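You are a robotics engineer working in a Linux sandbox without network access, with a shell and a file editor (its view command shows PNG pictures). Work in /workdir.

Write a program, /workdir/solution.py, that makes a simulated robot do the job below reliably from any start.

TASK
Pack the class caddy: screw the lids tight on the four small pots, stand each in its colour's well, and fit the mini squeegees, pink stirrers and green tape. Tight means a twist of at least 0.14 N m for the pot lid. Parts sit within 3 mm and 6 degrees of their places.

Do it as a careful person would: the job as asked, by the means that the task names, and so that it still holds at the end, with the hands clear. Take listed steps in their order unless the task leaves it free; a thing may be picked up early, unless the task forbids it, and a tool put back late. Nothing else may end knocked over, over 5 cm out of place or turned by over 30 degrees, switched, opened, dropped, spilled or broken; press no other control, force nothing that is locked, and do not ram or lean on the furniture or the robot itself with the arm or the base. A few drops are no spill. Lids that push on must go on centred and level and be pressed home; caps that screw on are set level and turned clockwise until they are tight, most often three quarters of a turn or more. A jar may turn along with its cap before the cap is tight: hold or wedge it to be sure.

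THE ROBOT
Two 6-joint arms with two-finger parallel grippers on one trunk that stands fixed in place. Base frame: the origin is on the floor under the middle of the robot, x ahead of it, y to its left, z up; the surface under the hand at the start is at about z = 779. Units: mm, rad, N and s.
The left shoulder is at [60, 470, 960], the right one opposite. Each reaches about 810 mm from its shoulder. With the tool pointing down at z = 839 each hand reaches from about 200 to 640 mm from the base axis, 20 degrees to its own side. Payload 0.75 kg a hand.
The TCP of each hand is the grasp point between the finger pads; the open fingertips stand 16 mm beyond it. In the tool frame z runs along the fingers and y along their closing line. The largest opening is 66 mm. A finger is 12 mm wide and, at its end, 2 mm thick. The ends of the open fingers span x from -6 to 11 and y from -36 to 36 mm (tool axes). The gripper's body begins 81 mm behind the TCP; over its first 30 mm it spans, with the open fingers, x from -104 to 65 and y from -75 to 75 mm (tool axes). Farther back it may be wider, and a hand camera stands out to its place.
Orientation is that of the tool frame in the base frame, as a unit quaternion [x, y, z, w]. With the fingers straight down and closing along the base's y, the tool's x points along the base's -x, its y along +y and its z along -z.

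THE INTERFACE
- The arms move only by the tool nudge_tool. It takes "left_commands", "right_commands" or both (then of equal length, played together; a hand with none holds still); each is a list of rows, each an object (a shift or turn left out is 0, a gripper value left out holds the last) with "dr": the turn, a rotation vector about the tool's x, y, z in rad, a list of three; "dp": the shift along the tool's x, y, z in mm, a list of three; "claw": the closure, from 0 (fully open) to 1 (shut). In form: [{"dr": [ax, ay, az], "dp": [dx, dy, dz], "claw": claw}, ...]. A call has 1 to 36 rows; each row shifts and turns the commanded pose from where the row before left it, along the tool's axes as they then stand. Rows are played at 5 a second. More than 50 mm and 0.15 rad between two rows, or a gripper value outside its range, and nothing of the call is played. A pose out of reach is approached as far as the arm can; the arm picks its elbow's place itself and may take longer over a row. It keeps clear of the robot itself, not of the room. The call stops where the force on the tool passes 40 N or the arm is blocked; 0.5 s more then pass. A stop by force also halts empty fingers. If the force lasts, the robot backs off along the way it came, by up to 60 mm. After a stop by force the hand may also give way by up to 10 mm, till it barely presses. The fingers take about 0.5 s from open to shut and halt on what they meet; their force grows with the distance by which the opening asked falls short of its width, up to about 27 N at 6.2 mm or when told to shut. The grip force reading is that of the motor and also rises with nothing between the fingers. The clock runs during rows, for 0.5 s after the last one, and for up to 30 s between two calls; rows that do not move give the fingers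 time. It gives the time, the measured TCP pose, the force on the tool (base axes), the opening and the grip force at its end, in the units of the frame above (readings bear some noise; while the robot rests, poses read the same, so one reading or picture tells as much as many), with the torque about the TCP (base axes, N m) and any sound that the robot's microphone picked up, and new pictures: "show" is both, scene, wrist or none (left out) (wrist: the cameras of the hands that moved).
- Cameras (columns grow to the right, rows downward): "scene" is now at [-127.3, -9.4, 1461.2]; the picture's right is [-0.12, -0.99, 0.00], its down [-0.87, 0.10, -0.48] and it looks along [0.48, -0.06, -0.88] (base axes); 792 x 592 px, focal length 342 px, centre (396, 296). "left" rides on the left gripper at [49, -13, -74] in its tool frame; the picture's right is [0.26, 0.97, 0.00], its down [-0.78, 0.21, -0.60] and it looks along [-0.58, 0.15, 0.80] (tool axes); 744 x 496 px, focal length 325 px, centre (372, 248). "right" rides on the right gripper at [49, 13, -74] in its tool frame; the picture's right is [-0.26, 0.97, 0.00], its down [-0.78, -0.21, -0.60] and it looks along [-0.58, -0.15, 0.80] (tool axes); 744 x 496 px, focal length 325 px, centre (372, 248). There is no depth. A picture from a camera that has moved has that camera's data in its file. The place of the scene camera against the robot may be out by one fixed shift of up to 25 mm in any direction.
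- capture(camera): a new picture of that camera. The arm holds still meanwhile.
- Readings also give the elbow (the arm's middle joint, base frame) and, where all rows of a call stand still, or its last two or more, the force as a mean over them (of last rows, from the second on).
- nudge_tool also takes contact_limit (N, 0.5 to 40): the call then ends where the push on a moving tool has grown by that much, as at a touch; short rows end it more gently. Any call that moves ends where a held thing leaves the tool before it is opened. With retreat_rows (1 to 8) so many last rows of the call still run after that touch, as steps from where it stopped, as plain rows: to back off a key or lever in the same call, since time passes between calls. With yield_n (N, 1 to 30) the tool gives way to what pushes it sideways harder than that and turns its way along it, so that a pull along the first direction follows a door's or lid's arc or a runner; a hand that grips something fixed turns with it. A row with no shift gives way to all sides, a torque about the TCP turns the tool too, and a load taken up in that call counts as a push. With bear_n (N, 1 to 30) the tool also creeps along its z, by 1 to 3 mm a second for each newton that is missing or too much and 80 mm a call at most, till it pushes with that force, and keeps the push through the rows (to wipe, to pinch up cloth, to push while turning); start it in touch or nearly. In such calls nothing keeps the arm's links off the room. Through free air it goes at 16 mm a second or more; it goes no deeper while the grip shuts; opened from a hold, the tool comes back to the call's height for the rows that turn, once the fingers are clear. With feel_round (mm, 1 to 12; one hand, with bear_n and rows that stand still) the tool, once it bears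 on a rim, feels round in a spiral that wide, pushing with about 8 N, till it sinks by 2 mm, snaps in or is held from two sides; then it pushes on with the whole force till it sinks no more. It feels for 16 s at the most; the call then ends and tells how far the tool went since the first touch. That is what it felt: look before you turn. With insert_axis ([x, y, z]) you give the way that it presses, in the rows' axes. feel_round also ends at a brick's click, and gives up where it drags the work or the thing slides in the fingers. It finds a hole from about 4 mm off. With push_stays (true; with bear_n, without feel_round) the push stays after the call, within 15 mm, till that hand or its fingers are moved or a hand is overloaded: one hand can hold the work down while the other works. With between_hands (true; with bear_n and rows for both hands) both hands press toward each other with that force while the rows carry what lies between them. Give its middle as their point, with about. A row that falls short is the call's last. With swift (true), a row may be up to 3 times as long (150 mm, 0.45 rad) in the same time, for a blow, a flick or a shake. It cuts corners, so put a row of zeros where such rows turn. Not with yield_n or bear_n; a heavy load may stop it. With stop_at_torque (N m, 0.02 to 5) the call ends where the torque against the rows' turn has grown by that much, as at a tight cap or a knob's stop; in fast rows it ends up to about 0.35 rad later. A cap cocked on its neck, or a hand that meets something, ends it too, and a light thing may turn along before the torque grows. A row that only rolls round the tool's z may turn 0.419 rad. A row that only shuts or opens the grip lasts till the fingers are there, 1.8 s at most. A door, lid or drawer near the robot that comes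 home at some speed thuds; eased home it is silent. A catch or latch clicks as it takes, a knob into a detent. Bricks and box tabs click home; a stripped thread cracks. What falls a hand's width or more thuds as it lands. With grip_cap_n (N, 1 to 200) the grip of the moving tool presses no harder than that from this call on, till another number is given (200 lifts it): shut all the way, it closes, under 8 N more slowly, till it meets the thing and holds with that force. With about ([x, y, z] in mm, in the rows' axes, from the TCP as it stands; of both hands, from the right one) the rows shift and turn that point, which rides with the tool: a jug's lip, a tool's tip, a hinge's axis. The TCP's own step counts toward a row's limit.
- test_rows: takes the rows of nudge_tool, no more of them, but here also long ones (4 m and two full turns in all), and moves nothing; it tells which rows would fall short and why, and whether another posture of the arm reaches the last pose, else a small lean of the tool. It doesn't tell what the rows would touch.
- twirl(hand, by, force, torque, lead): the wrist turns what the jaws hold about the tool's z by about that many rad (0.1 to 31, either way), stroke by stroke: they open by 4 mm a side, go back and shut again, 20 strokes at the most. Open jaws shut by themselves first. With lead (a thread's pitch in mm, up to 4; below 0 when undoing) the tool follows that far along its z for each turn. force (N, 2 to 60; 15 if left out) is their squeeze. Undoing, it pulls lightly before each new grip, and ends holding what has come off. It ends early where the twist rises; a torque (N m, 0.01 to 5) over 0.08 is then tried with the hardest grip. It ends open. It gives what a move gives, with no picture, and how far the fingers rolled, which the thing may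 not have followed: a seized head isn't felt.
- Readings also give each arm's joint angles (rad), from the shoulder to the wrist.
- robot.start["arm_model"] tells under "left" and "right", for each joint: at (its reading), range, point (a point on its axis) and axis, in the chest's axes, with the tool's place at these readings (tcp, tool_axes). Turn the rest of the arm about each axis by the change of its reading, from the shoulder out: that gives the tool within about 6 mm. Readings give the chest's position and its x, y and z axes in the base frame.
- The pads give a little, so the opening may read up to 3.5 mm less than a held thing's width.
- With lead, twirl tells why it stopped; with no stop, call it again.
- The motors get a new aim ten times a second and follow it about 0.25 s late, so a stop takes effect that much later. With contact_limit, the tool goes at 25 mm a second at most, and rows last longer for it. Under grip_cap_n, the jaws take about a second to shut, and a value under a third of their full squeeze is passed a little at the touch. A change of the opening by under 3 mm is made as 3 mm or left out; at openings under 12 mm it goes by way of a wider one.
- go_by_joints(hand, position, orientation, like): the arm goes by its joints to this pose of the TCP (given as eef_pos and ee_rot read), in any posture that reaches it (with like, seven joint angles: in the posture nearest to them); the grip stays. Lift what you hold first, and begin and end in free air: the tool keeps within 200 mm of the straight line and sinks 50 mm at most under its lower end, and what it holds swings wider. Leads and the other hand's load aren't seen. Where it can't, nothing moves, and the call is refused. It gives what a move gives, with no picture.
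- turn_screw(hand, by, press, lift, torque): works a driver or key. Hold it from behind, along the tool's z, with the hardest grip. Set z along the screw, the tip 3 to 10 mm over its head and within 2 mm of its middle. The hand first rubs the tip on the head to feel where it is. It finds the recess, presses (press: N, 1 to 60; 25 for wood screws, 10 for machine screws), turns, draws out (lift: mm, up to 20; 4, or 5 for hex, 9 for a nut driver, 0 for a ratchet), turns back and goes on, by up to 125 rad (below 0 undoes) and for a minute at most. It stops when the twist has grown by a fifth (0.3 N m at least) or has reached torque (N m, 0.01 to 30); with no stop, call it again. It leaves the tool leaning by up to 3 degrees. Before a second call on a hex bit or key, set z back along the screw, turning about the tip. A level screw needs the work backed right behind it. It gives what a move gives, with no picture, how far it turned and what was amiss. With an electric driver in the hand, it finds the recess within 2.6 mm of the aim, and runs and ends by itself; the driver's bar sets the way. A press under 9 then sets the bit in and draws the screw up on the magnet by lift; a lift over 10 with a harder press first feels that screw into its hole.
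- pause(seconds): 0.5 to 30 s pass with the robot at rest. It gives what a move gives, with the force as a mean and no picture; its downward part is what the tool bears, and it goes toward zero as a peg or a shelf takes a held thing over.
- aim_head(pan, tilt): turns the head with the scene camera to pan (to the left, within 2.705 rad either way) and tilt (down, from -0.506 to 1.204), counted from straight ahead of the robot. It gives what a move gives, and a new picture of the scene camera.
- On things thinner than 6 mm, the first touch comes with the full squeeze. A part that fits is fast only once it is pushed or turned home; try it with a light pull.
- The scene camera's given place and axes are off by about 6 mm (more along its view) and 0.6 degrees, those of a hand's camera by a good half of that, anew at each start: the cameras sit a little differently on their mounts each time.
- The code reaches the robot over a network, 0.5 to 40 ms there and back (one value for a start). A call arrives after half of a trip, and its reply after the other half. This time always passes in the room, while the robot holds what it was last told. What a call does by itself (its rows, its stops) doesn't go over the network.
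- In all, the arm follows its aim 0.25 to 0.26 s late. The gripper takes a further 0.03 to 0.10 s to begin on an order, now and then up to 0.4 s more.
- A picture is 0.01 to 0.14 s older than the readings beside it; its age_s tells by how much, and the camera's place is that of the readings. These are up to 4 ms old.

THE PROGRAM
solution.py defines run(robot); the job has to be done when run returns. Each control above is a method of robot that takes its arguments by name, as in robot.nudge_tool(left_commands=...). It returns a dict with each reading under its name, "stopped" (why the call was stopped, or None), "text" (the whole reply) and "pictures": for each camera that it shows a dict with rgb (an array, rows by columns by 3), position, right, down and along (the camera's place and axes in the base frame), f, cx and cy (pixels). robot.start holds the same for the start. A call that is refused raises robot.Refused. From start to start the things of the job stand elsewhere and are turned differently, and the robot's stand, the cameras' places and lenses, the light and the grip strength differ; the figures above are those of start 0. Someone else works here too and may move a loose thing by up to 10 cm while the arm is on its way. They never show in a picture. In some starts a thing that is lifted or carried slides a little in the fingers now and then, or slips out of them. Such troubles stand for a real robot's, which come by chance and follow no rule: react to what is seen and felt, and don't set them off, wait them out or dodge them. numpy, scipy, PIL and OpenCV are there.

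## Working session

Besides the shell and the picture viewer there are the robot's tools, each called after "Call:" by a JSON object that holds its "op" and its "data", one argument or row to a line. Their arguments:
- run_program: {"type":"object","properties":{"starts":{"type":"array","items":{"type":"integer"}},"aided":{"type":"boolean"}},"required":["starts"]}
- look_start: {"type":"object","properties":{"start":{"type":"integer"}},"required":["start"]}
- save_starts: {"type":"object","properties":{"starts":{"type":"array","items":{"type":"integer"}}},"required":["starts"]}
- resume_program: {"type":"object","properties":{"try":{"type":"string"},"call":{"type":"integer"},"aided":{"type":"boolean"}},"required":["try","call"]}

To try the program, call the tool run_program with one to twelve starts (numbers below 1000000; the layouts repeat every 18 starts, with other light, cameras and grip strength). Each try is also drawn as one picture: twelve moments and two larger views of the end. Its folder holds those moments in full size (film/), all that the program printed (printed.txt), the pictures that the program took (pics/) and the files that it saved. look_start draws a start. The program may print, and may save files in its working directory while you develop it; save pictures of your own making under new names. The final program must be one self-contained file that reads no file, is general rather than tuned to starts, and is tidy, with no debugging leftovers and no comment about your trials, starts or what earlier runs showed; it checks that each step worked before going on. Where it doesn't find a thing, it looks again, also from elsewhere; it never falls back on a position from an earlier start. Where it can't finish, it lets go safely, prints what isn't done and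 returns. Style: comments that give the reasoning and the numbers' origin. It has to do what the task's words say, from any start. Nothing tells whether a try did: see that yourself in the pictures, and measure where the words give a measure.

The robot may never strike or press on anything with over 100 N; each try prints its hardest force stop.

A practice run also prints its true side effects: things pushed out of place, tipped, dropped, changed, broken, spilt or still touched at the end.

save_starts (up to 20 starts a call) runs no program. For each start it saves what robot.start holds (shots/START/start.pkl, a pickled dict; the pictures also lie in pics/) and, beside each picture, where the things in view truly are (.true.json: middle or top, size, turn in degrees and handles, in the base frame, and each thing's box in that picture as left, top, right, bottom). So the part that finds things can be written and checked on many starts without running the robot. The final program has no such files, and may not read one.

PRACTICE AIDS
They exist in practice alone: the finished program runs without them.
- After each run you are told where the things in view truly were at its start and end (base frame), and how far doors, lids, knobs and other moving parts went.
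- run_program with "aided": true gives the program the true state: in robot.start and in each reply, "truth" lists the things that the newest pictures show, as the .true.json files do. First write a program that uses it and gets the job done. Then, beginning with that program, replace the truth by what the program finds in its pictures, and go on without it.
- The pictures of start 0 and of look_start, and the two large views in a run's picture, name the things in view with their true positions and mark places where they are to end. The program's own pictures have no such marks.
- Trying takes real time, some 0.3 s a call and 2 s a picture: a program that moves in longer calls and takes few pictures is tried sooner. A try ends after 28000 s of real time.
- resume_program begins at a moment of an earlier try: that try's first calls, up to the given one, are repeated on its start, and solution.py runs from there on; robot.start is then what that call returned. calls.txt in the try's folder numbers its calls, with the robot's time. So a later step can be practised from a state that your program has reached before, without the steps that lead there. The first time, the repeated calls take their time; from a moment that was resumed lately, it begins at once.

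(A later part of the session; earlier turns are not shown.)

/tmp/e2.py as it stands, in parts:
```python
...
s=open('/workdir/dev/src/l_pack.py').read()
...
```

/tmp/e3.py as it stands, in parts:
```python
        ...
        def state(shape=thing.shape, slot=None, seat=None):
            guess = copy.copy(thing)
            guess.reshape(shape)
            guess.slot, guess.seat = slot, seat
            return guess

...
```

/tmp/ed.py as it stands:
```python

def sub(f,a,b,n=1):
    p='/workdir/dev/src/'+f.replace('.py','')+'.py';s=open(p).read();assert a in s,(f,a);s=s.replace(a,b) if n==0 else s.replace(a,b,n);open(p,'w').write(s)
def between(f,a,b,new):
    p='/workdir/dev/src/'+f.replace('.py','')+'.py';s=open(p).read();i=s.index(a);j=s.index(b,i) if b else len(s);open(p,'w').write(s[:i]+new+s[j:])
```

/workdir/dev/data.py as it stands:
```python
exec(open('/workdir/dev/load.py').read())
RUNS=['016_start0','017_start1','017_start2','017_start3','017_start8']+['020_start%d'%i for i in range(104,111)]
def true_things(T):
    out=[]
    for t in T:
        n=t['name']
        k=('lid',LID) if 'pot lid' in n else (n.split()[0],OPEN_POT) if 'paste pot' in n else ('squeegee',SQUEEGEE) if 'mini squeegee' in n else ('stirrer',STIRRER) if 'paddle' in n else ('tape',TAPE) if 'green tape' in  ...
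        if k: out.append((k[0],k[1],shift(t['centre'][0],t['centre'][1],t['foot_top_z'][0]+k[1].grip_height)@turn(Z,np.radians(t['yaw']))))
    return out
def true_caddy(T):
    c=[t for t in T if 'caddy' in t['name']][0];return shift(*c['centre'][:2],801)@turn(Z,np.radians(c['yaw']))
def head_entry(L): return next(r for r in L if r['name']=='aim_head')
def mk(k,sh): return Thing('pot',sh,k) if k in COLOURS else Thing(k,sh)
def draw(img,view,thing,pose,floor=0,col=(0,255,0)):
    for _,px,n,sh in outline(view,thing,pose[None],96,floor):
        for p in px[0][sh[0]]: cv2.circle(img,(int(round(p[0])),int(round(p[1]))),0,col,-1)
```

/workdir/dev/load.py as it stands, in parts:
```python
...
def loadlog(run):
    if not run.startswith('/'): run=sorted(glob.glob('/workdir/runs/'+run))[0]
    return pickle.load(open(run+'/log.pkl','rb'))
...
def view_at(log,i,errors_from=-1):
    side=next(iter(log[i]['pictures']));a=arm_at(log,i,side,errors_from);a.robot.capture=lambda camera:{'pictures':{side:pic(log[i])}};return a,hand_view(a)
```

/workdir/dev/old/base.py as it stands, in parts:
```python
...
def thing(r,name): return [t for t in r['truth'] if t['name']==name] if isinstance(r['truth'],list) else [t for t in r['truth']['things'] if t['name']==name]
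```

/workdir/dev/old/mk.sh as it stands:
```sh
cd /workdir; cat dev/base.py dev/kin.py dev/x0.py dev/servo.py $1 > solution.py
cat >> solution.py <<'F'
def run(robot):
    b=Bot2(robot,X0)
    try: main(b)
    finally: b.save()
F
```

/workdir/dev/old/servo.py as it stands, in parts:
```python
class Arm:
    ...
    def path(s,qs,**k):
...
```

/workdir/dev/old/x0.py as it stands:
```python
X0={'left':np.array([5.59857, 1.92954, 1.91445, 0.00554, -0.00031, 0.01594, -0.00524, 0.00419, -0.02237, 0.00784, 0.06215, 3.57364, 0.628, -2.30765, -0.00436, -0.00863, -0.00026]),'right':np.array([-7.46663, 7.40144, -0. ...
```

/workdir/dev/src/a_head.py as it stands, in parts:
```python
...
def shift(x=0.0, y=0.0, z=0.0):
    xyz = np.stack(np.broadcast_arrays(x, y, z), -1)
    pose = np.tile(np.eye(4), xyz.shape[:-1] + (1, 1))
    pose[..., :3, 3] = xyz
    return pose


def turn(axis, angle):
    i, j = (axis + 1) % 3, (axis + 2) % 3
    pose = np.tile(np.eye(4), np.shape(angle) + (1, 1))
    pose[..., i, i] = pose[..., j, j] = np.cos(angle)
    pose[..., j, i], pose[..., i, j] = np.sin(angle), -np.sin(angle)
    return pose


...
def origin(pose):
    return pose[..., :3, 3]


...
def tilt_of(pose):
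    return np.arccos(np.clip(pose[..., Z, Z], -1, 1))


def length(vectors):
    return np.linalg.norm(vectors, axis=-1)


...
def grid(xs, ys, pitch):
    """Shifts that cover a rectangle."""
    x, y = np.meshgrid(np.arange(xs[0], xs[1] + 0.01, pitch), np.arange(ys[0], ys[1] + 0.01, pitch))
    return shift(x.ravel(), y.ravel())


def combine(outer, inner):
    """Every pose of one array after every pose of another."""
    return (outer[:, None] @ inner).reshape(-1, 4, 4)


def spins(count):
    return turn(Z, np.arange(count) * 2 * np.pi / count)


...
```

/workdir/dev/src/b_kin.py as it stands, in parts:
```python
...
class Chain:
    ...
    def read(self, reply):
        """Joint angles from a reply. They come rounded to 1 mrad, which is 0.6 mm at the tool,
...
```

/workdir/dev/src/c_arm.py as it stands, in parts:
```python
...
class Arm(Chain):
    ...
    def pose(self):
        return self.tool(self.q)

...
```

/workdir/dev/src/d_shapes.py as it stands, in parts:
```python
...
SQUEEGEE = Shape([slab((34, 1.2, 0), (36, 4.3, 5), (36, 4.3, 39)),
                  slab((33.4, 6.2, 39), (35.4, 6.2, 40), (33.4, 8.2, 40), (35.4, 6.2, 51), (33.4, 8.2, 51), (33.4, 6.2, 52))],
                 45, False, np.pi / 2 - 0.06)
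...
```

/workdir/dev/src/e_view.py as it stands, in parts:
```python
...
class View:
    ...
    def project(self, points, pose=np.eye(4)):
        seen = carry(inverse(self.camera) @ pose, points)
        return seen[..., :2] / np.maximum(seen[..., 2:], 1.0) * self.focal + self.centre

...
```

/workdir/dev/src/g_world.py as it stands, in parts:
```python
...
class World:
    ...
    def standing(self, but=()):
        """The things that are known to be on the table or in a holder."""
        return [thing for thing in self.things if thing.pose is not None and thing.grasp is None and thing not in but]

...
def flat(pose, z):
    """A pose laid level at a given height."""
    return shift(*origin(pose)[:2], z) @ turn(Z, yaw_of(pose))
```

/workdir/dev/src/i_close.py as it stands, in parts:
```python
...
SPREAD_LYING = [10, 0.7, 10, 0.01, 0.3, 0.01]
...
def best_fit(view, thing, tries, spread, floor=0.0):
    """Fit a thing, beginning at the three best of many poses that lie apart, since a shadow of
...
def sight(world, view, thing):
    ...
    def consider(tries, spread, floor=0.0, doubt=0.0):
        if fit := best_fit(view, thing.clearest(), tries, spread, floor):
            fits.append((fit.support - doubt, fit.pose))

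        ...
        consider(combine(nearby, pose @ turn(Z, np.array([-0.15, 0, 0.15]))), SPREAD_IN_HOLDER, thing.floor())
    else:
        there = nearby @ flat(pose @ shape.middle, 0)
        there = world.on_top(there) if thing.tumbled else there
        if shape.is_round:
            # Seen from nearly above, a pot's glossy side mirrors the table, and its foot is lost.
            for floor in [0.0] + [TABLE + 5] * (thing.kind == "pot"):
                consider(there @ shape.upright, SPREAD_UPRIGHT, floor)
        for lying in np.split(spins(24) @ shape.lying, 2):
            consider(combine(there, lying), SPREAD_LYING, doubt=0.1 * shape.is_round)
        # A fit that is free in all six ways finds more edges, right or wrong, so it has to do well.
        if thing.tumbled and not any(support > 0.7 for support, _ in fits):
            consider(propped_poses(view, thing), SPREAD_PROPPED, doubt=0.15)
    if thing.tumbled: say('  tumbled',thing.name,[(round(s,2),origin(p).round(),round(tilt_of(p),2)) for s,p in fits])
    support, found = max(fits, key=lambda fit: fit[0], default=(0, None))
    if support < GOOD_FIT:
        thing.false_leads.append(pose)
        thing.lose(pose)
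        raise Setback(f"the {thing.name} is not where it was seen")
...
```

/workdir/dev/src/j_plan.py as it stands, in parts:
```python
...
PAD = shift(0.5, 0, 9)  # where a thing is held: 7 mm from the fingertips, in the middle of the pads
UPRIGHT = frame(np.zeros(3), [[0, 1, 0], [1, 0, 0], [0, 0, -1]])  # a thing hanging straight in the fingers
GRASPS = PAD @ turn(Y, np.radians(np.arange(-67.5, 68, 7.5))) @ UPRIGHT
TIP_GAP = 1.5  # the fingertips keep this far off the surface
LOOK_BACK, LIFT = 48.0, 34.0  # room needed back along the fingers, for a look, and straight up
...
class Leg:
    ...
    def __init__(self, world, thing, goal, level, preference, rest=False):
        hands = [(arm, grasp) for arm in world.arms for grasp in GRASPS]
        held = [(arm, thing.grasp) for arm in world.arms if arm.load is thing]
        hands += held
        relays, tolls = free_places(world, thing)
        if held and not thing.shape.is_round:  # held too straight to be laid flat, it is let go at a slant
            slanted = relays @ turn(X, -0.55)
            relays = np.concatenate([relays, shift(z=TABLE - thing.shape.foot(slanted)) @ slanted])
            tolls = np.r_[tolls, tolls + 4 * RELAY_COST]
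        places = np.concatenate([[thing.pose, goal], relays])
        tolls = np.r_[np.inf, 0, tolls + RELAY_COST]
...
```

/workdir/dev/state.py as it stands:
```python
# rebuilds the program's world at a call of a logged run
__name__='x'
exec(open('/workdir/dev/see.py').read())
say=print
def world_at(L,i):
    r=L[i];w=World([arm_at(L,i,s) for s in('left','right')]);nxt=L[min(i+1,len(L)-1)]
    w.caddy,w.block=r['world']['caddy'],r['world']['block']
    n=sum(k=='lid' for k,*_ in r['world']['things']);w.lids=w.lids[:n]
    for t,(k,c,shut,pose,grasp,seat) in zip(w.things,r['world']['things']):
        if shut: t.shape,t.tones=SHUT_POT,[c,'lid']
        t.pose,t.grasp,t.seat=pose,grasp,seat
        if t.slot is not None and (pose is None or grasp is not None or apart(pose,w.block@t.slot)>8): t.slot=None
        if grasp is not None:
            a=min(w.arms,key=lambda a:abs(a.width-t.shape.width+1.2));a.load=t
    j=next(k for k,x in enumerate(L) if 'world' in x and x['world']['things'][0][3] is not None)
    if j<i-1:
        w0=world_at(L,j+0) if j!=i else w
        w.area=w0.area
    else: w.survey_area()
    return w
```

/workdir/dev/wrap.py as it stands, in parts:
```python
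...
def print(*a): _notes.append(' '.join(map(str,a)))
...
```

```bash
cd /workdir; sed -n 1,200p dev/see.py | grep -n "def \|view_at" | head; cat > /tmp/t21.py <<'E'
exec(open('/workdir/dev/state.py').read())
crops=[]
for run in sorted(sum([glob.glob('/workdir/runs/'+a) for a in sys.argv[1:]],[])):
    L=loadlog(run);out=[]
    for i,r in enumerate(L):
        if r['name']=='capture' and 'seize' in r['stack']:
            w=world_at(L,i);side=r['args']['camera'];arm=w.arms[side=='right']
            near=min(w.standing(),key=lambda t:length(origin(t.pose)-origin(arm.pose@shift(z=57))))
            if near.kind!='squeegee' or tilt_of(near.pose)<1: continue
            v=view_at(L,i);t=near
            tr=min([x for x in r['truth'] if 'mini sq' in x['name']],key=lambda x:length(np.array(x['centre'])-origin(t.pose)))
            there=grid((-24,24),(-24,24),3)@flat(t.pose@t.shape.middle,0)
            h=np.arctan2(t.pose[1,2],t.pose[0,2]);s=[]
            A=combine(there,spins(24)@t.shape.lying);d=A[:,:2,2]@t.pose[:2,2]
            for sel in d>0,d<=0:
                f=best_fit(v,t,A[sel],SPREAD_LYING);s.append(f.support if f else 0)
            out.append('%d:%.2f/%.2f'%(i,*s))
            if s[1]>s[0]-0.03 and len(crops)<6:
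                c=v.project(np.zeros((1,3)),t.pose@t.shape.middle)[0].astype(int);im=np.pad(v.rgb,((90,90),(90,90),(0,0)))[c[1]:c[1]+180,c[0]:c[0]+180];crops.append(cv2.resize(im,None,fx=2,fy=2))
    print(run[14:],*out,flush=True)
if crops: cv2.imwrite('/tmp/ov.png',np.hstack(crops[:4])[...,::-1])
E
python3 /tmp/t21.py '040*' '041*' '039*' '038_start1[124]' 2>&1 | cut -c1-200
```

```text
4:def things_of(r):
11:def see(L,idx,sc=1,crop=None,cols=4):
18:            a,v=view_at(L,i);img=v.rgb.copy()
038_start11
038_start12
038_start14
Traceback (most recent call last):
  File "/tmp/t21.py", line 16, in <module>
    f=best_fit(v,t,A[sel],SPREAD_LYING);s.append(f.support if f else 0)
  File "/workdir/dev/src/i_close.py", line 18, in best_fit
    tries, fits = tries[worth_matching(view, thing, tries)] if len(tries) > 1000 else tries, []
                        ~~~~~~~~~~~~~~^^^^^^^^^^^^^^^^^^^^
  File "/workdir/dev/src/f_sight.py", line 52, in worth_matching
    return sample(view.likeness(thing.tones[-1]), view.project(probes, poses)).mean(1) > 0.3
                  ^^^^^^^^^^^^^
AttributeError: 'tuple' object has no attribute 'likeness'
```

```bash
cd /workdir; sed -i 's/v=view_at(L,i);t=near/v=view_at(L,i)[1];t=near/' /tmp/t21.py; python3 /tmp/t21.py '040*' '041*' '039*' '038_start7' 2>&1 | cut -c1-200
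```

```text
038_start7
039_start10 454:1.00/0.73 604:1.00/0.73 607:1.00/0.72
039_start13 580:0.91/0.75 678:1.00/0.73 681:1.00/0.75
039_start15 518:0.98/0.68 560:0.98/0.72 563:0.95/0.68
039_start7 448:0.99/0.74 451:0.99/0.71 494:0.89/0.72 497:0.80/0.74
040_start10 464:1.00/0.73 529:1.00/0.73 532:1.00/0.73
040_start13 475:1.00/0.73 478:1.00/0.73 522:1.00/0.73 525:1.00/0.71
040_start15 506:0.99/0.70 549:0.93/0.68 552:0.93/0.70
040_start16 494:0.81/0.72 559:0.98/0.71 562:0.98/0.71
040_start17 433:1.00/0.72 436:1.00/0.73 478:1.00/0.73 481:1.00/0.73
040_start4 485:1.00/0.75 488:1.00/0.74 546:0.99/0.74 549:1.00/0.75 641:1.00/0.76
040_start5 440:0.98/0.76 515:0.99/0.71 518:1.00/0.73
040_start9 516:0.99/0.70 556:0.98/0.69 559:0.98/0.69
041_start10 81:1.00/0.73 123:1.00/0.73 126:1.00/0.73
041_start16 101:0.84/0.75 104:0.73/0.74 137:0.96/0.64 140:0.99/0.66 157:0.99/0.73 160:0.98/0.75
041_start4 92:0.99/0.71 95:0.98/0.72 139:0.98/0.77 142:0.98/0.76
041_start7 86:1.00/0.73 174:0.99/0.66 177:1.00/0.66 208:0.97/0.76
```

```bash
cd /workdir; python3 - <<'E'
exec(open('/tmp/ed.py').read())
sub('i_close','''        for lying in np.split(spins(24) @ shape.lying, 2):
            consider(combine(there, lying), SPREAD_LYING, doubt=0.1 * shape.is_round)
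''','''        # Partly hidden, a lying part looks the same end for end, so the way it was thought to point is favoured.
        headings = turn(Z, np.arctan2(pose[Y, Z], pose[X, Z])) @ spins(24)
        for reverse, half in enumerate(np.split(headings, 2)):
            consider(combine(there, half @ shape.lying), SPREAD_LYING, doubt=0.1 * (reverse or shape.is_round))
''')
sub('j_plan','''GRASPS = PAD @ turn(Y, np.radians(np.arange(-67.5, 68, 7.5))) @ UPRIGHT
''','''# A thing is gripped from its top side, and one that lies may also be gripped from its foot's side.
GRASPS, LYING_GRASPS = (PAD @ turn(Y, np.radians(7.5 * np.arange(-n, n + 1))) @ UPRIGHT for n in (9, 18))
''')
sub('j_plan','''        hands = [(arm, grasp) for arm in world.arms for grasp in GRASPS]
''','''        hands = list(itertools.product(world.arms, GRASPS if tilt_of(thing.pose) < 1 else LYING_GRASPS))
''')
E
python3 - <<'E'
import sys;sys.path.insert(0,'/workdir')
exec(open('/workdir/dev/src/a_head.py').read());exec(open('/workdir/dev/src/d_shapes.py').read())
h=0.7;H=turn(Z,h)@spins(24);a,b=np.split(H,2)
print(np.round((a@SQUEEGEE.lying)[:,:2,2]@[np.cos(h),np.sin(h)],2))
E
head -20 dev/exp/strip.py; grep -n "say(\|self\.t\b\|traceback" dev/src/*.py | cut -c1-120
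```

```text
[0.   0.26 0.5  0.71 0.86 0.96 1.   0.96 0.86 0.71 0.5  0.26]

ARM_MODEL={'left': {'at': [0.89884, 0.25272, 0.0, 1.28212, 0.00227, 1.62403, 0.8957], 'range': [[-3.05433, 3.05433], [-1.81514, 1.22173], [0.0, 0.0], [0.03491, 3.10669], [-3.05433, 3.05433], [-1.8326, 2.19911], [-3.05433, 3.05433]], 'point': [[60.0, 470.0, -48.1], [60.0, 470.0, 0.0], [60.0, 470.0, 0.0], [142.6, 366.2, 275.6], [267.0, 209.7, 282.7], [329.3, 131.5, 286.3], [327.9, 132.8, 181.6]], 'axis': [[0.0, 0.0, -1.0], [0.7826, 0.6226, 0.0], [0.0, 0.0, 0.0], [0.7826, 0.6226, 0.0], [-0.6222, 0.7821, -0.0359], [0.7826, 0.6225, -0.0022], [0.0126, -0.0123, 0.9998]], 'slides': [False, False, False, False, False, False, False], 'tcp': [326.8, 134.0, 86.6], 'tool_axes': [[-0.9999, 0.0023, 0.0118], [0.0024, 0.9999, 0.0122], [-0.0118, 0.0123, -0.9999]]}, 'right': {'at': [0.8957, 0.2255, 0.0, 1.41825, 0.00314, 1.51355, 0.89239], 'range': [[-3.05433, 3.05433], [-1.81514, 1.22173], [0.0, 0.0], [0.03491, 3.10669], [-3.05433, 3.05433], [-1.8326, 2.19911], [-3.05433, 3.05433]], 'point': [[60.0, -470.0, -48.0], [60.0, -470.0, 0.0], [60.0, -470.0, 0.0], [138.2, -372.3, 279.1], [262.9, -216.6, 264.5], [325.2, -138.8, 257.2], [323.9, -139.9, 152.5]], 'axis': [[0.0, 0.0, 1.0], [-0.7806, 0.625, 0.0], [0.0, 0.0, 0.0], [-0.7806, 0.625, 0.0], [0.6234, 0.7785, -0.0729], [-0.7805, 0.6252, 0.003], [-0.0122, -0.0104, -0.9999]], 'slides': [False, False, False, False, False, False, False], 'tcp': [322.8, -140.8, 57.5], 'tool_axes': [[-0.9999, -0.0022, 0.0114], [-0.0023, 0.9999, -0.0103], [-0.0114, -0.0104, -0.9999]]}}
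class FR:
    def __init__(s,r):
        s.r=r; s.start=dict(r.start); s.start['arm_model']=ARM_MODEL
        p=dict(position=[0,0,0],right=[1,0,0],down=[0,1,0],along=[0,0,1]); s.start['pictures']={'left':p,'right':p}
    def nudge_tool(s,**k): return s.r.nudge_tool(**k)
def main(robot):
    fr=FR(robot);arms=[Arm(fr,x) for x in('left','right')]
    arm=min(arms,key=lambda a:a.pose[2,2]);h=arms[arm is arms[0]]
    arm.aim_q=arm.aim_q.copy()
    def go(d,n,tag):
        out=[]
        for _ in range(n):
            Lidder.roll(arm,arm.q[ROLL]+d+np.sign(d)*abs(arm.aim_q[ROLL]-arm.q[ROLL])*(np.sign(d)==np.sign(arm.aim_q[ROLL]-arm.q[ROLL])))
            out.append('%.2f:%.2f/%.2f'%(arm.q[ROLL],(arm.aim_q[ROLL]-arm.q[ROLL])*10,arm.reply[arm.side+'_ft_torque'][2]))
            if 'crack' in arm.reply['text']: out.append('CRACK');break
        say(tag,' '.join(out))
    go(-0.05,18,'undo')
    go(0.08,36,'tighten')
dev/src/i_close.py:73:    if thing.tumbled: say('  tumbled',thing.name,[(round(s,2),origin(p).round(),round(tilt_of(p),2
dev/src/i_close.py:105:        say('  caddy fit',fit.support,fit.count)
dev/src/l_pack.py:45:        say('  seats',np.array(costs))
dev/src/l_pack.py:90:    say('  seat',thing.name,np.r_[miss[:5],turned],thing.packed)
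dev/src/l_pack.py:162:            say('  vantage',self.vantage)
dev/src/l_pack.py:171:            self.t+=['inside',self.foot_place()]
dev/src/l_pack.py:176:        self.t.append(self.foot_place())
dev/src/l_pack.py:185:            self.t+=['home', self.foot_place()]
dev/src/l_pack.py:196:        self.t=[]
dev/src/l_pack.py:202:            say(' ',*self.t,'lean %.2f'%lean_of(thing.grasp))
dev/src/l_pack.py:205:        say(' ',*self.t,'lean %.2f'%lean_of(thing.grasp))
dev/src/l_pack.py:208:        say('  release',self.foot_place())
dev/src/m_lids.py:109:            if touched: say('  hangs?',hangs.round(2),max(stands).round(2))
dev/src/m_lids.py:122:                say('  set',origin(inverse(over(pot,LID_SET))@arm.pose@lid.grasp),'grasp',origin(l
dev/src/m_lids.py:154:            say('  sank %.1f'%sunk)
dev/src/m_lids.py:202:        say('  twists',np.array(twists[1:]),'friction %.2f'%friction)
dev/src/n_job.py:58:            say('SETBACK',[f.name for f in traceback.extract_tb(setback.__traceback__)][2:])
dev/src/n_job.py:71:                say(name)
```

```bash
cd /workdir; ls; ls dev dev/src; wc -l dev/src/*.py; cat dev/mk.sh
```

```text
dev
pics
runs
shots
solution.py
start0
dev:
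aims.py
data.py
drops.py
exp
final.py
load.py
mk.sh
mont.py
multi.py
old
parts.py
plan_dry.py
plan_world.py
rel.py
rel2.py
rel3.py
rel4.py
sb.sh
see.py
shapefit.py
src
state.py
trace.py
wrap.py
zoom.py

dev/src:
a_head.py
b_kin.py
c_arm.py
d_shapes.py
e_view.py
f_sight.py
g_world.py
h_calib.py
i_close.py
i_survey.py
j_plan.py
k_hands.py
l_pack.py
m_lids.py
n_job.py
   110 dev/src/a_head.py
   102 dev/src/b_kin.py
   111 dev/src/c_arm.py
    95 dev/src/d_shapes.py
   193 dev/src/e_view.py
    82 dev/src/f_sight.py
   284 dev/src/g_world.py
    84 dev/src/h_calib.py
   108 dev/src/i_close.py
   172 dev/src/i_survey.py
   166 dev/src/j_plan.py
   148 dev/src/k_hands.py
   216 dev/src/l_pack.py
   244 dev/src/m_lids.py
    90 dev/src/n_job.py
  2205 total
cd /workdir; cat dev/src/*.py dev/wrap.py "$@" > solution.py; python3 -c "import solution"
```

```bash
cd /workdir; cat dev/src/a_head.py dev/src/b_kin.py dev/src/c_arm.py
```

```text
"""Pack the class caddy with two arms.

Lengths are in mm and angles in rad. A pose is a 4 x 4 matrix; arrays of poses broadcast.
"""
import copy
import itertools
from collections import Counter
from contextlib import suppress
from functools import partial

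import cv2
import numpy as np
from scipy.optimize import least_squares
from scipy.spatial import Delaunay
from scipy.spatial.transform import Rotation


class Setback(Exception):
    """A step did not work out; looking again and trying anew may help."""


# ---------------------------------------------------------------------------------------------
# Poses
# ---------------------------------------------------------------------------------------------

X, Y, Z = 0, 1, 2


def shift(x=0.0, y=0.0, z=0.0):
    xyz = np.stack(np.broadcast_arrays(x, y, z), -1)
    pose = np.tile(np.eye(4), xyz.shape[:-1] + (1, 1))
    pose[..., :3, 3] = xyz
    return pose


def turn(axis, angle):
    i, j = (axis + 1) % 3, (axis + 2) % 3
    pose = np.tile(np.eye(4), np.shape(angle) + (1, 1))
    pose[..., i, i] = pose[..., j, j] = np.cos(angle)
    pose[..., j, i], pose[..., i, j] = np.sin(angle), -np.sin(angle)
    return pose


def frame(position, axes):
    pose = np.eye(4)
    pose[:3, :3], pose[:3, 3] = axes, position
    return pose


def step_pose(step):
    """The pose for a step of six numbers: a shift and a rotation vector."""
    return frame(step[:3], cv2.Rodrigues(np.array(step[3:], float))[0])


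def step_between(start, end):
    """The step, in the axes of start, that leads from one pose to the other."""
    pose = inverse(start) @ end
    return np.concatenate([pose[..., :3, 3], Rotation.from_matrix(pose[..., :3, :3]).as_rotvec()], -1)


def inverse(pose):
    return np.linalg.inv(pose)


def origin(pose):
    return pose[..., :3, 3]


def carry(pose, points):
    """Points (n x 3) given in the frame of the pose(s), seen from the outer frame."""
    return points @ np.swapaxes(pose[..., :3, :3], -1, -2) + pose[..., None, :3, 3]


def yaw_of(pose):
    return np.arctan2(pose[..., Y, X], pose[..., X, X])


def tilt_of(pose):
    return np.arccos(np.clip(pose[..., Z, Z], -1, 1))


def length(vectors):
    return np.linalg.norm(vectors, axis=-1)


def unit(vectors):
    return vectors / np.maximum(length(vectors), 1e-9)[..., None]


def apart(a, b):
    """Distance between two poses along the table."""
    return length(origin(a)[..., :2] - origin(b)[..., :2])


def grid(xs, ys, pitch):
    """Shifts that cover a rectangle."""
    x, y = np.meshgrid(np.arange(xs[0], xs[1] + 0.01, pitch), np.arange(ys[0], ys[1] + 0.01, pitch))
    return shift(x.ravel(), y.ravel())


def combine(outer, inner):
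    """Every pose of one array after every pose of another."""
    return (outer[:, None] @ inner).reshape(-1, 4, 4)


def spins(count):
    return turn(Z, np.arange(count) * 2 * np.pi / count)


DOWN = turn(Y, np.pi)  # the tool with its fingers straight down


# ---------------------------------------------------------------------------------------------
# Kinematics
# ---------------------------------------------------------------------------------------------

# Links as robot.start["arm_model"] gives them; the upper arm is cranked by 59.55 mm.
CRANK, UPPER_ARM, FOREARM, HAND = 59.55, 300.0, 300.0, 199.7
UPPER_SPAN, CRANK_ANGLE = np.hypot(CRANK, UPPER_ARM), np.arctan2(CRANK, UPPER_ARM)
WAIST, SHOULDER, ELBOW, SWIVEL, WRIST, ROLL = range(6)
# The joints' ranges, less a margin. The elbow and the wrist stay 0.2 rad short of
# straight: there the robot, which is sent poses and not angles, could choose another posture.
JOINT_MIN = np.array([-2.9, -1.7, CRANK_ANGLE + 0.2, -2.9, 0.2, -3.0])
JOINT_MAX = np.array([2.9, 1.18, 3.0, 2.9, 2.15, 3.0])
SPARE = np.array([0.04, 0.04, 0.14, 0.04, 0.04, 0.04])  # kept by plans for later corrections: 6 mm of reach
# How far a real arm is expected to differ from its model, after the task's figures: the place
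# (3) and tilt (2) of its stand, its joints' zeros (6), its camera's place (3) and turn (3).
ERROR_SPREAD = np.array([8, 8, 12] + [0.01] * 2 + [0.05] * 6 + [2.5, 2.5, 6] + [0.005] * 3)


def tool_reading(reply, side):
    return frame(reply[side + "_eef_pos"], Rotation.from_quat(reply[side + "_ee_rot"]).as_matrix())


def camera_reading(picture):
    axes = np.transpose([picture["right"], picture["down"], picture["along"]])
    return frame(picture["position"], Rotation.from_matrix(axes).as_matrix())


class Chain:
    """One arm's geometry, both as the robot believes it and as calibrated."""

    def __init__(self, side, start):
        model = start["arm_model"][side]
        self.side = side
        self.shoulder = np.round(np.add(start["chest position"], model["point"][1]))
        handed = np.sign(model["axis"][0][Z])  # the left arm counts its turning joints the other way
        self.signs = np.array([handed, 1, 1, handed, 1, handed])
        self.given_mount = inverse(tool_reading(start, side)) @ camera_reading(start["pictures"][side])
        self.set_errors(np.zeros(len(ERROR_SPREAD)))

    def set_errors(self, errors):
        self.errors = errors
        self.stand = step_pose(np.r_[self.shoulder + errors[:3], errors[3:5], 0])
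        self.zeros = errors[5:11]
        self.mount = self.given_mount @ step_pose(errors[11:])

    @staticmethod
    def links(q):
        """Frames of the elbow and of the tool, from the shoulder."""
        q = np.moveaxis(q, -1, 0)
        elbow = turn(Z, q[WAIST]) @ turn(Y, q[SHOULDER]) @ shift(CRANK, 0, UPPER_ARM) @ turn(Y, q[ELBOW])
        wrist = elbow @ shift(z=FOREARM) @ turn(Z, q[SWIVEL]) @ turn(Y, q[WRIST])
        return elbow, wrist @ turn(Z, q[ROLL]) @ shift(z=HAND)

    def believed(self, q):
        return shift(*self.shoulder) @ self.links(q)[1]

    def elbow(self, q):
        return self.stand @ self.links(q + self.zeros)[0]

    def tool(self, q):
        return self.stand @ self.links(q + self.zeros)[1]

    def camera(self, q):
        return self.tool(q) @ self.mount

    def jacobian(self, q):
        """The tool's step, in its own axes, for each rad of each joint (6 x 6)."""
        return step_between(self.believed(q), self.believed(q + 1e-5 * np.eye(6))).T / 1e-5

    def read(self, reply):
        """Joint angles from a reply. They come rounded to 1 mrad, which is 0.6 mm at the tool,
        so they are blended with the pose reading; each weighs by the inverse of its rounding."""
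        q = np.delete(reply[self.side + "_joint angles"], 2) * self.signs
        weights = np.array([10, 10, 10, 1500, 1500, 1500])
        rows = np.vstack([self.jacobian(q) * weights[:, None], 3000 * np.eye(6)])
        misfit = step_between(self.believed(q), tool_reading(reply, self.side)) * weights
        return q + np.linalg.lstsq(rows, np.r_[misfit, np.zeros(6)], rcond=None)[0]

    def solve(self, pose, pull_in=False):
        """Joint readings that put the real tool at the pose(s); NaN where there are none.
        With pull_in, a pose that is too far out is brought in level toward the shoulder."""
        pose = inverse(self.stand) @ pose
        wrist = origin(pose) - HAND * pose[..., :3, Z]
        out, up = length(wrist[..., :2]), wrist[..., Z]
        straight, bent = UPPER_SPAN ** 2 + FOREARM ** 2, 2 * UPPER_SPAN * FOREARM
        if pull_in:
            reach = straight + bent * np.cos(JOINT_MIN[ELBOW] - CRANK_ANGLE + self.zeros[ELBOW] + SPARE[ELBOW])
            out = np.minimum(out, np.sqrt(np.maximum(reach - up ** 2, 1.0)))
        bend = np.arccos(np.clip((out ** 2 + up ** 2 - straight) / bent, -1, 1))
        rise = np.arctan2(out, up) - np.arctan2(FOREARM * np.sin(bend), UPPER_SPAN + FOREARM * np.cos(bend))
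        waist = np.arctan2(wrist[..., Y], wrist[..., X])
        rest = turn(Y, -rise - bend) @ turn(Z, -waist) @ pose
        q = np.stack([waist, rise - CRANK_ANGLE, bend + CRANK_ANGLE,
                      np.arctan2(rest[..., Y, Z], rest[..., X, Z]), tilt_of(rest),
                      np.arctan2(rest[..., Z, Y], -rest[..., Z, X])], -1) - self.zeros
        return np.where(np.all((q >= JOINT_MIN) & (q <= JOINT_MAX), -1, keepdims=True), q, np.nan)


def reached(q):
    return ~np.isnan(q[..., 0])


# ---------------------------------------------------------------------------------------------
# Driving an arm
# ---------------------------------------------------------------------------------------------

OPEN = 66.0
ROW_SHIFT, ROW_TURN, ROW_ROLL, CALL_ROWS = 45.0, 0.14, 0.4, 36  # just inside nudge_tool's limits
GENTLE = 0.35  # the share of these limits at which a hand moves close to things
# A joint sags under weight and stops short by friction, so its aim must lead it (rad). Both are
# measured in free air: upright (first row), and what is added for each rad of the shoulder's lean.
SAG = np.array([[0, -12.7, -7.5, 0, 0, 0], [0, -14.2, 0, 0, 0, 0]]) / 1000
FRICTION = np.array([[2.4, 10.7, 8.5, 3.2, 4, 2.4], [0, 7.5, 0, 0, 0, 0]]) / 1000
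STIFFNESS = np.array([150, 230, 230, 60, 100, 10])  # N m per rad of lead, from the torque readings


class Arm(Chain):
    """Moves in joint space, since that is where friction and the arm's errors are simple."""

    def __init__(self, robot, side):
        super().__init__(side, robot.start)
        self.robot = robot
        self.load = None  # the thing in the fingers
        self.take_in(robot.start)
        self.aim_from_here()

    def take_in(self, reply):
        self.reply = reply
        self.q = self.read(reply)
        self.width = reply[self.side + "_width"]

    @property
    def pose(self):
        return self.tool(self.q)

    def lead(self, q, way):
        """For joints that are falling (way -1), at rest (0) or rising (1)."""
        return np.dot([1, q[SHOULDER]], SAG + way * FRICTION)

    def aim_from_here(self):
        self.aim, self.aim_q = tool_reading(self.reply, self.side), self.q.copy()

    def agree_on_aim(self):
        """Rows count from the robot's own aim, which it never tells. go_by_joints sets it outright."""
        aim_q = self.q + self.lead(self.q, 0)
        aim = self.believed(aim_q)
        self.take_in(self.robot.go_by_joints(hand=self.side, position=origin(aim).tolist(),
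                                             orientation=Rotation.from_matrix(aim[:3, :3]).as_quat().tolist(),
                                             like=self.reply[self.side + "_joint angles"]))
        self.aim, self.aim_q = aim, aim_q

    def play(self, rows):
        for first in range(0, len(rows), CALL_ROWS):
            self.take_in(self.robot.nudge_tool(**{self.side + "_commands": rows[first:first + CALL_ROWS]}))
            if self.reply["stopped"] or "out of reach" in self.reply["text"]:
                self.aim_from_here()  # near enough to back off by
                raise Setback(self.reply["stopped"] or f"the {self.side} hand fell short of its aim")

    def send(self, aims, pace=1.0):
        """Lead the motors' aim through these joint angles."""
        rows = []
        for aim_q in aims:
            only_roll = np.abs(aim_q - self.aim_q)[:ROLL].max() < 1e-9
            limits = pace * np.array([ROW_SHIFT, ROW_ROLL if only_roll else ROW_TURN])
            for count in itertools.count(1):
                poses = self.believed(np.linspace(self.aim_q, aim_q, count + 1))
                if np.all(length(step_between(poses[:-1], poses[1:]).reshape(-1, 2, 3)) <= limits):
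                    break
            for pose in poses[1:]:
                # The robot rounds each row; doing so here keeps both counts of the aim the same.
                step = step_between(self.aim, pose)
                rows.append({"dp": step[:3].round(1).tolist(), "dr": step[3:].round(4).tolist()})
                self.aim = self.aim @ step_pose(rows[-1]["dp"] + rows[-1]["dr"])
            self.aim_q = aim_q
        self.play(rows + [{}] * (len(rows) > 2))  # after a longer move the arm needs a row to come to rest

    def follow(self, path, pace=1.0):
        """Take the joints along a path, each aim leading its joint in the way that it is going."""
        at, lead, aims = self.q, self.aim_q - self.q, []
        for q in path:
            moves = np.abs(q - at) > 0.0007  # half a motor's count
            at, lead = np.where(moves, q, at), np.where(moves, self.lead(q, np.sign(q - at)), lead)
            aims.append(at + lead)
        self.send(aims, pace)

    def slide(self, pose):
        """Move the tool along a straight line. It ends about a mm astray, differently each time."""
        start = self.pose
        step = step_between(start, pose)
        count = int(max(length(step[:3]) / ROW_SHIFT, length(step[3:]) / ROW_TURN) / GENTLE) + 1
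        path = self.solve(np.array([start @ step_pose(step * (i + 1) / count) for i in range(count)]))
        if not reached(path).all():
            raise Setback(f"the {self.side} arm does not reach there")
        self.follow(path)

    def settle(self, pose, within, tries=4):
        """Slide to a pose, and again while the tool is farther from it than this (in x, y and z)."""
        for _ in range(tries):
            self.slide(pose)
            if length((origin(self.pose) - origin(pose)) / within) < 1:
                break

    def relax(self):
        """Stop pressing, so that the arm does not jump when it lets go of something."""
        self.send([self.q + self.lead(self.q, 0)])

    def holds(self, shape):
        return abs(self.width - shape.width + 1.2) < 3  # the pads give by about 1.2 mm

    def grip(self, width):
        self.play([{"claw": float(np.clip(1 - width / OPEN, 0, 1))}, {}])
```

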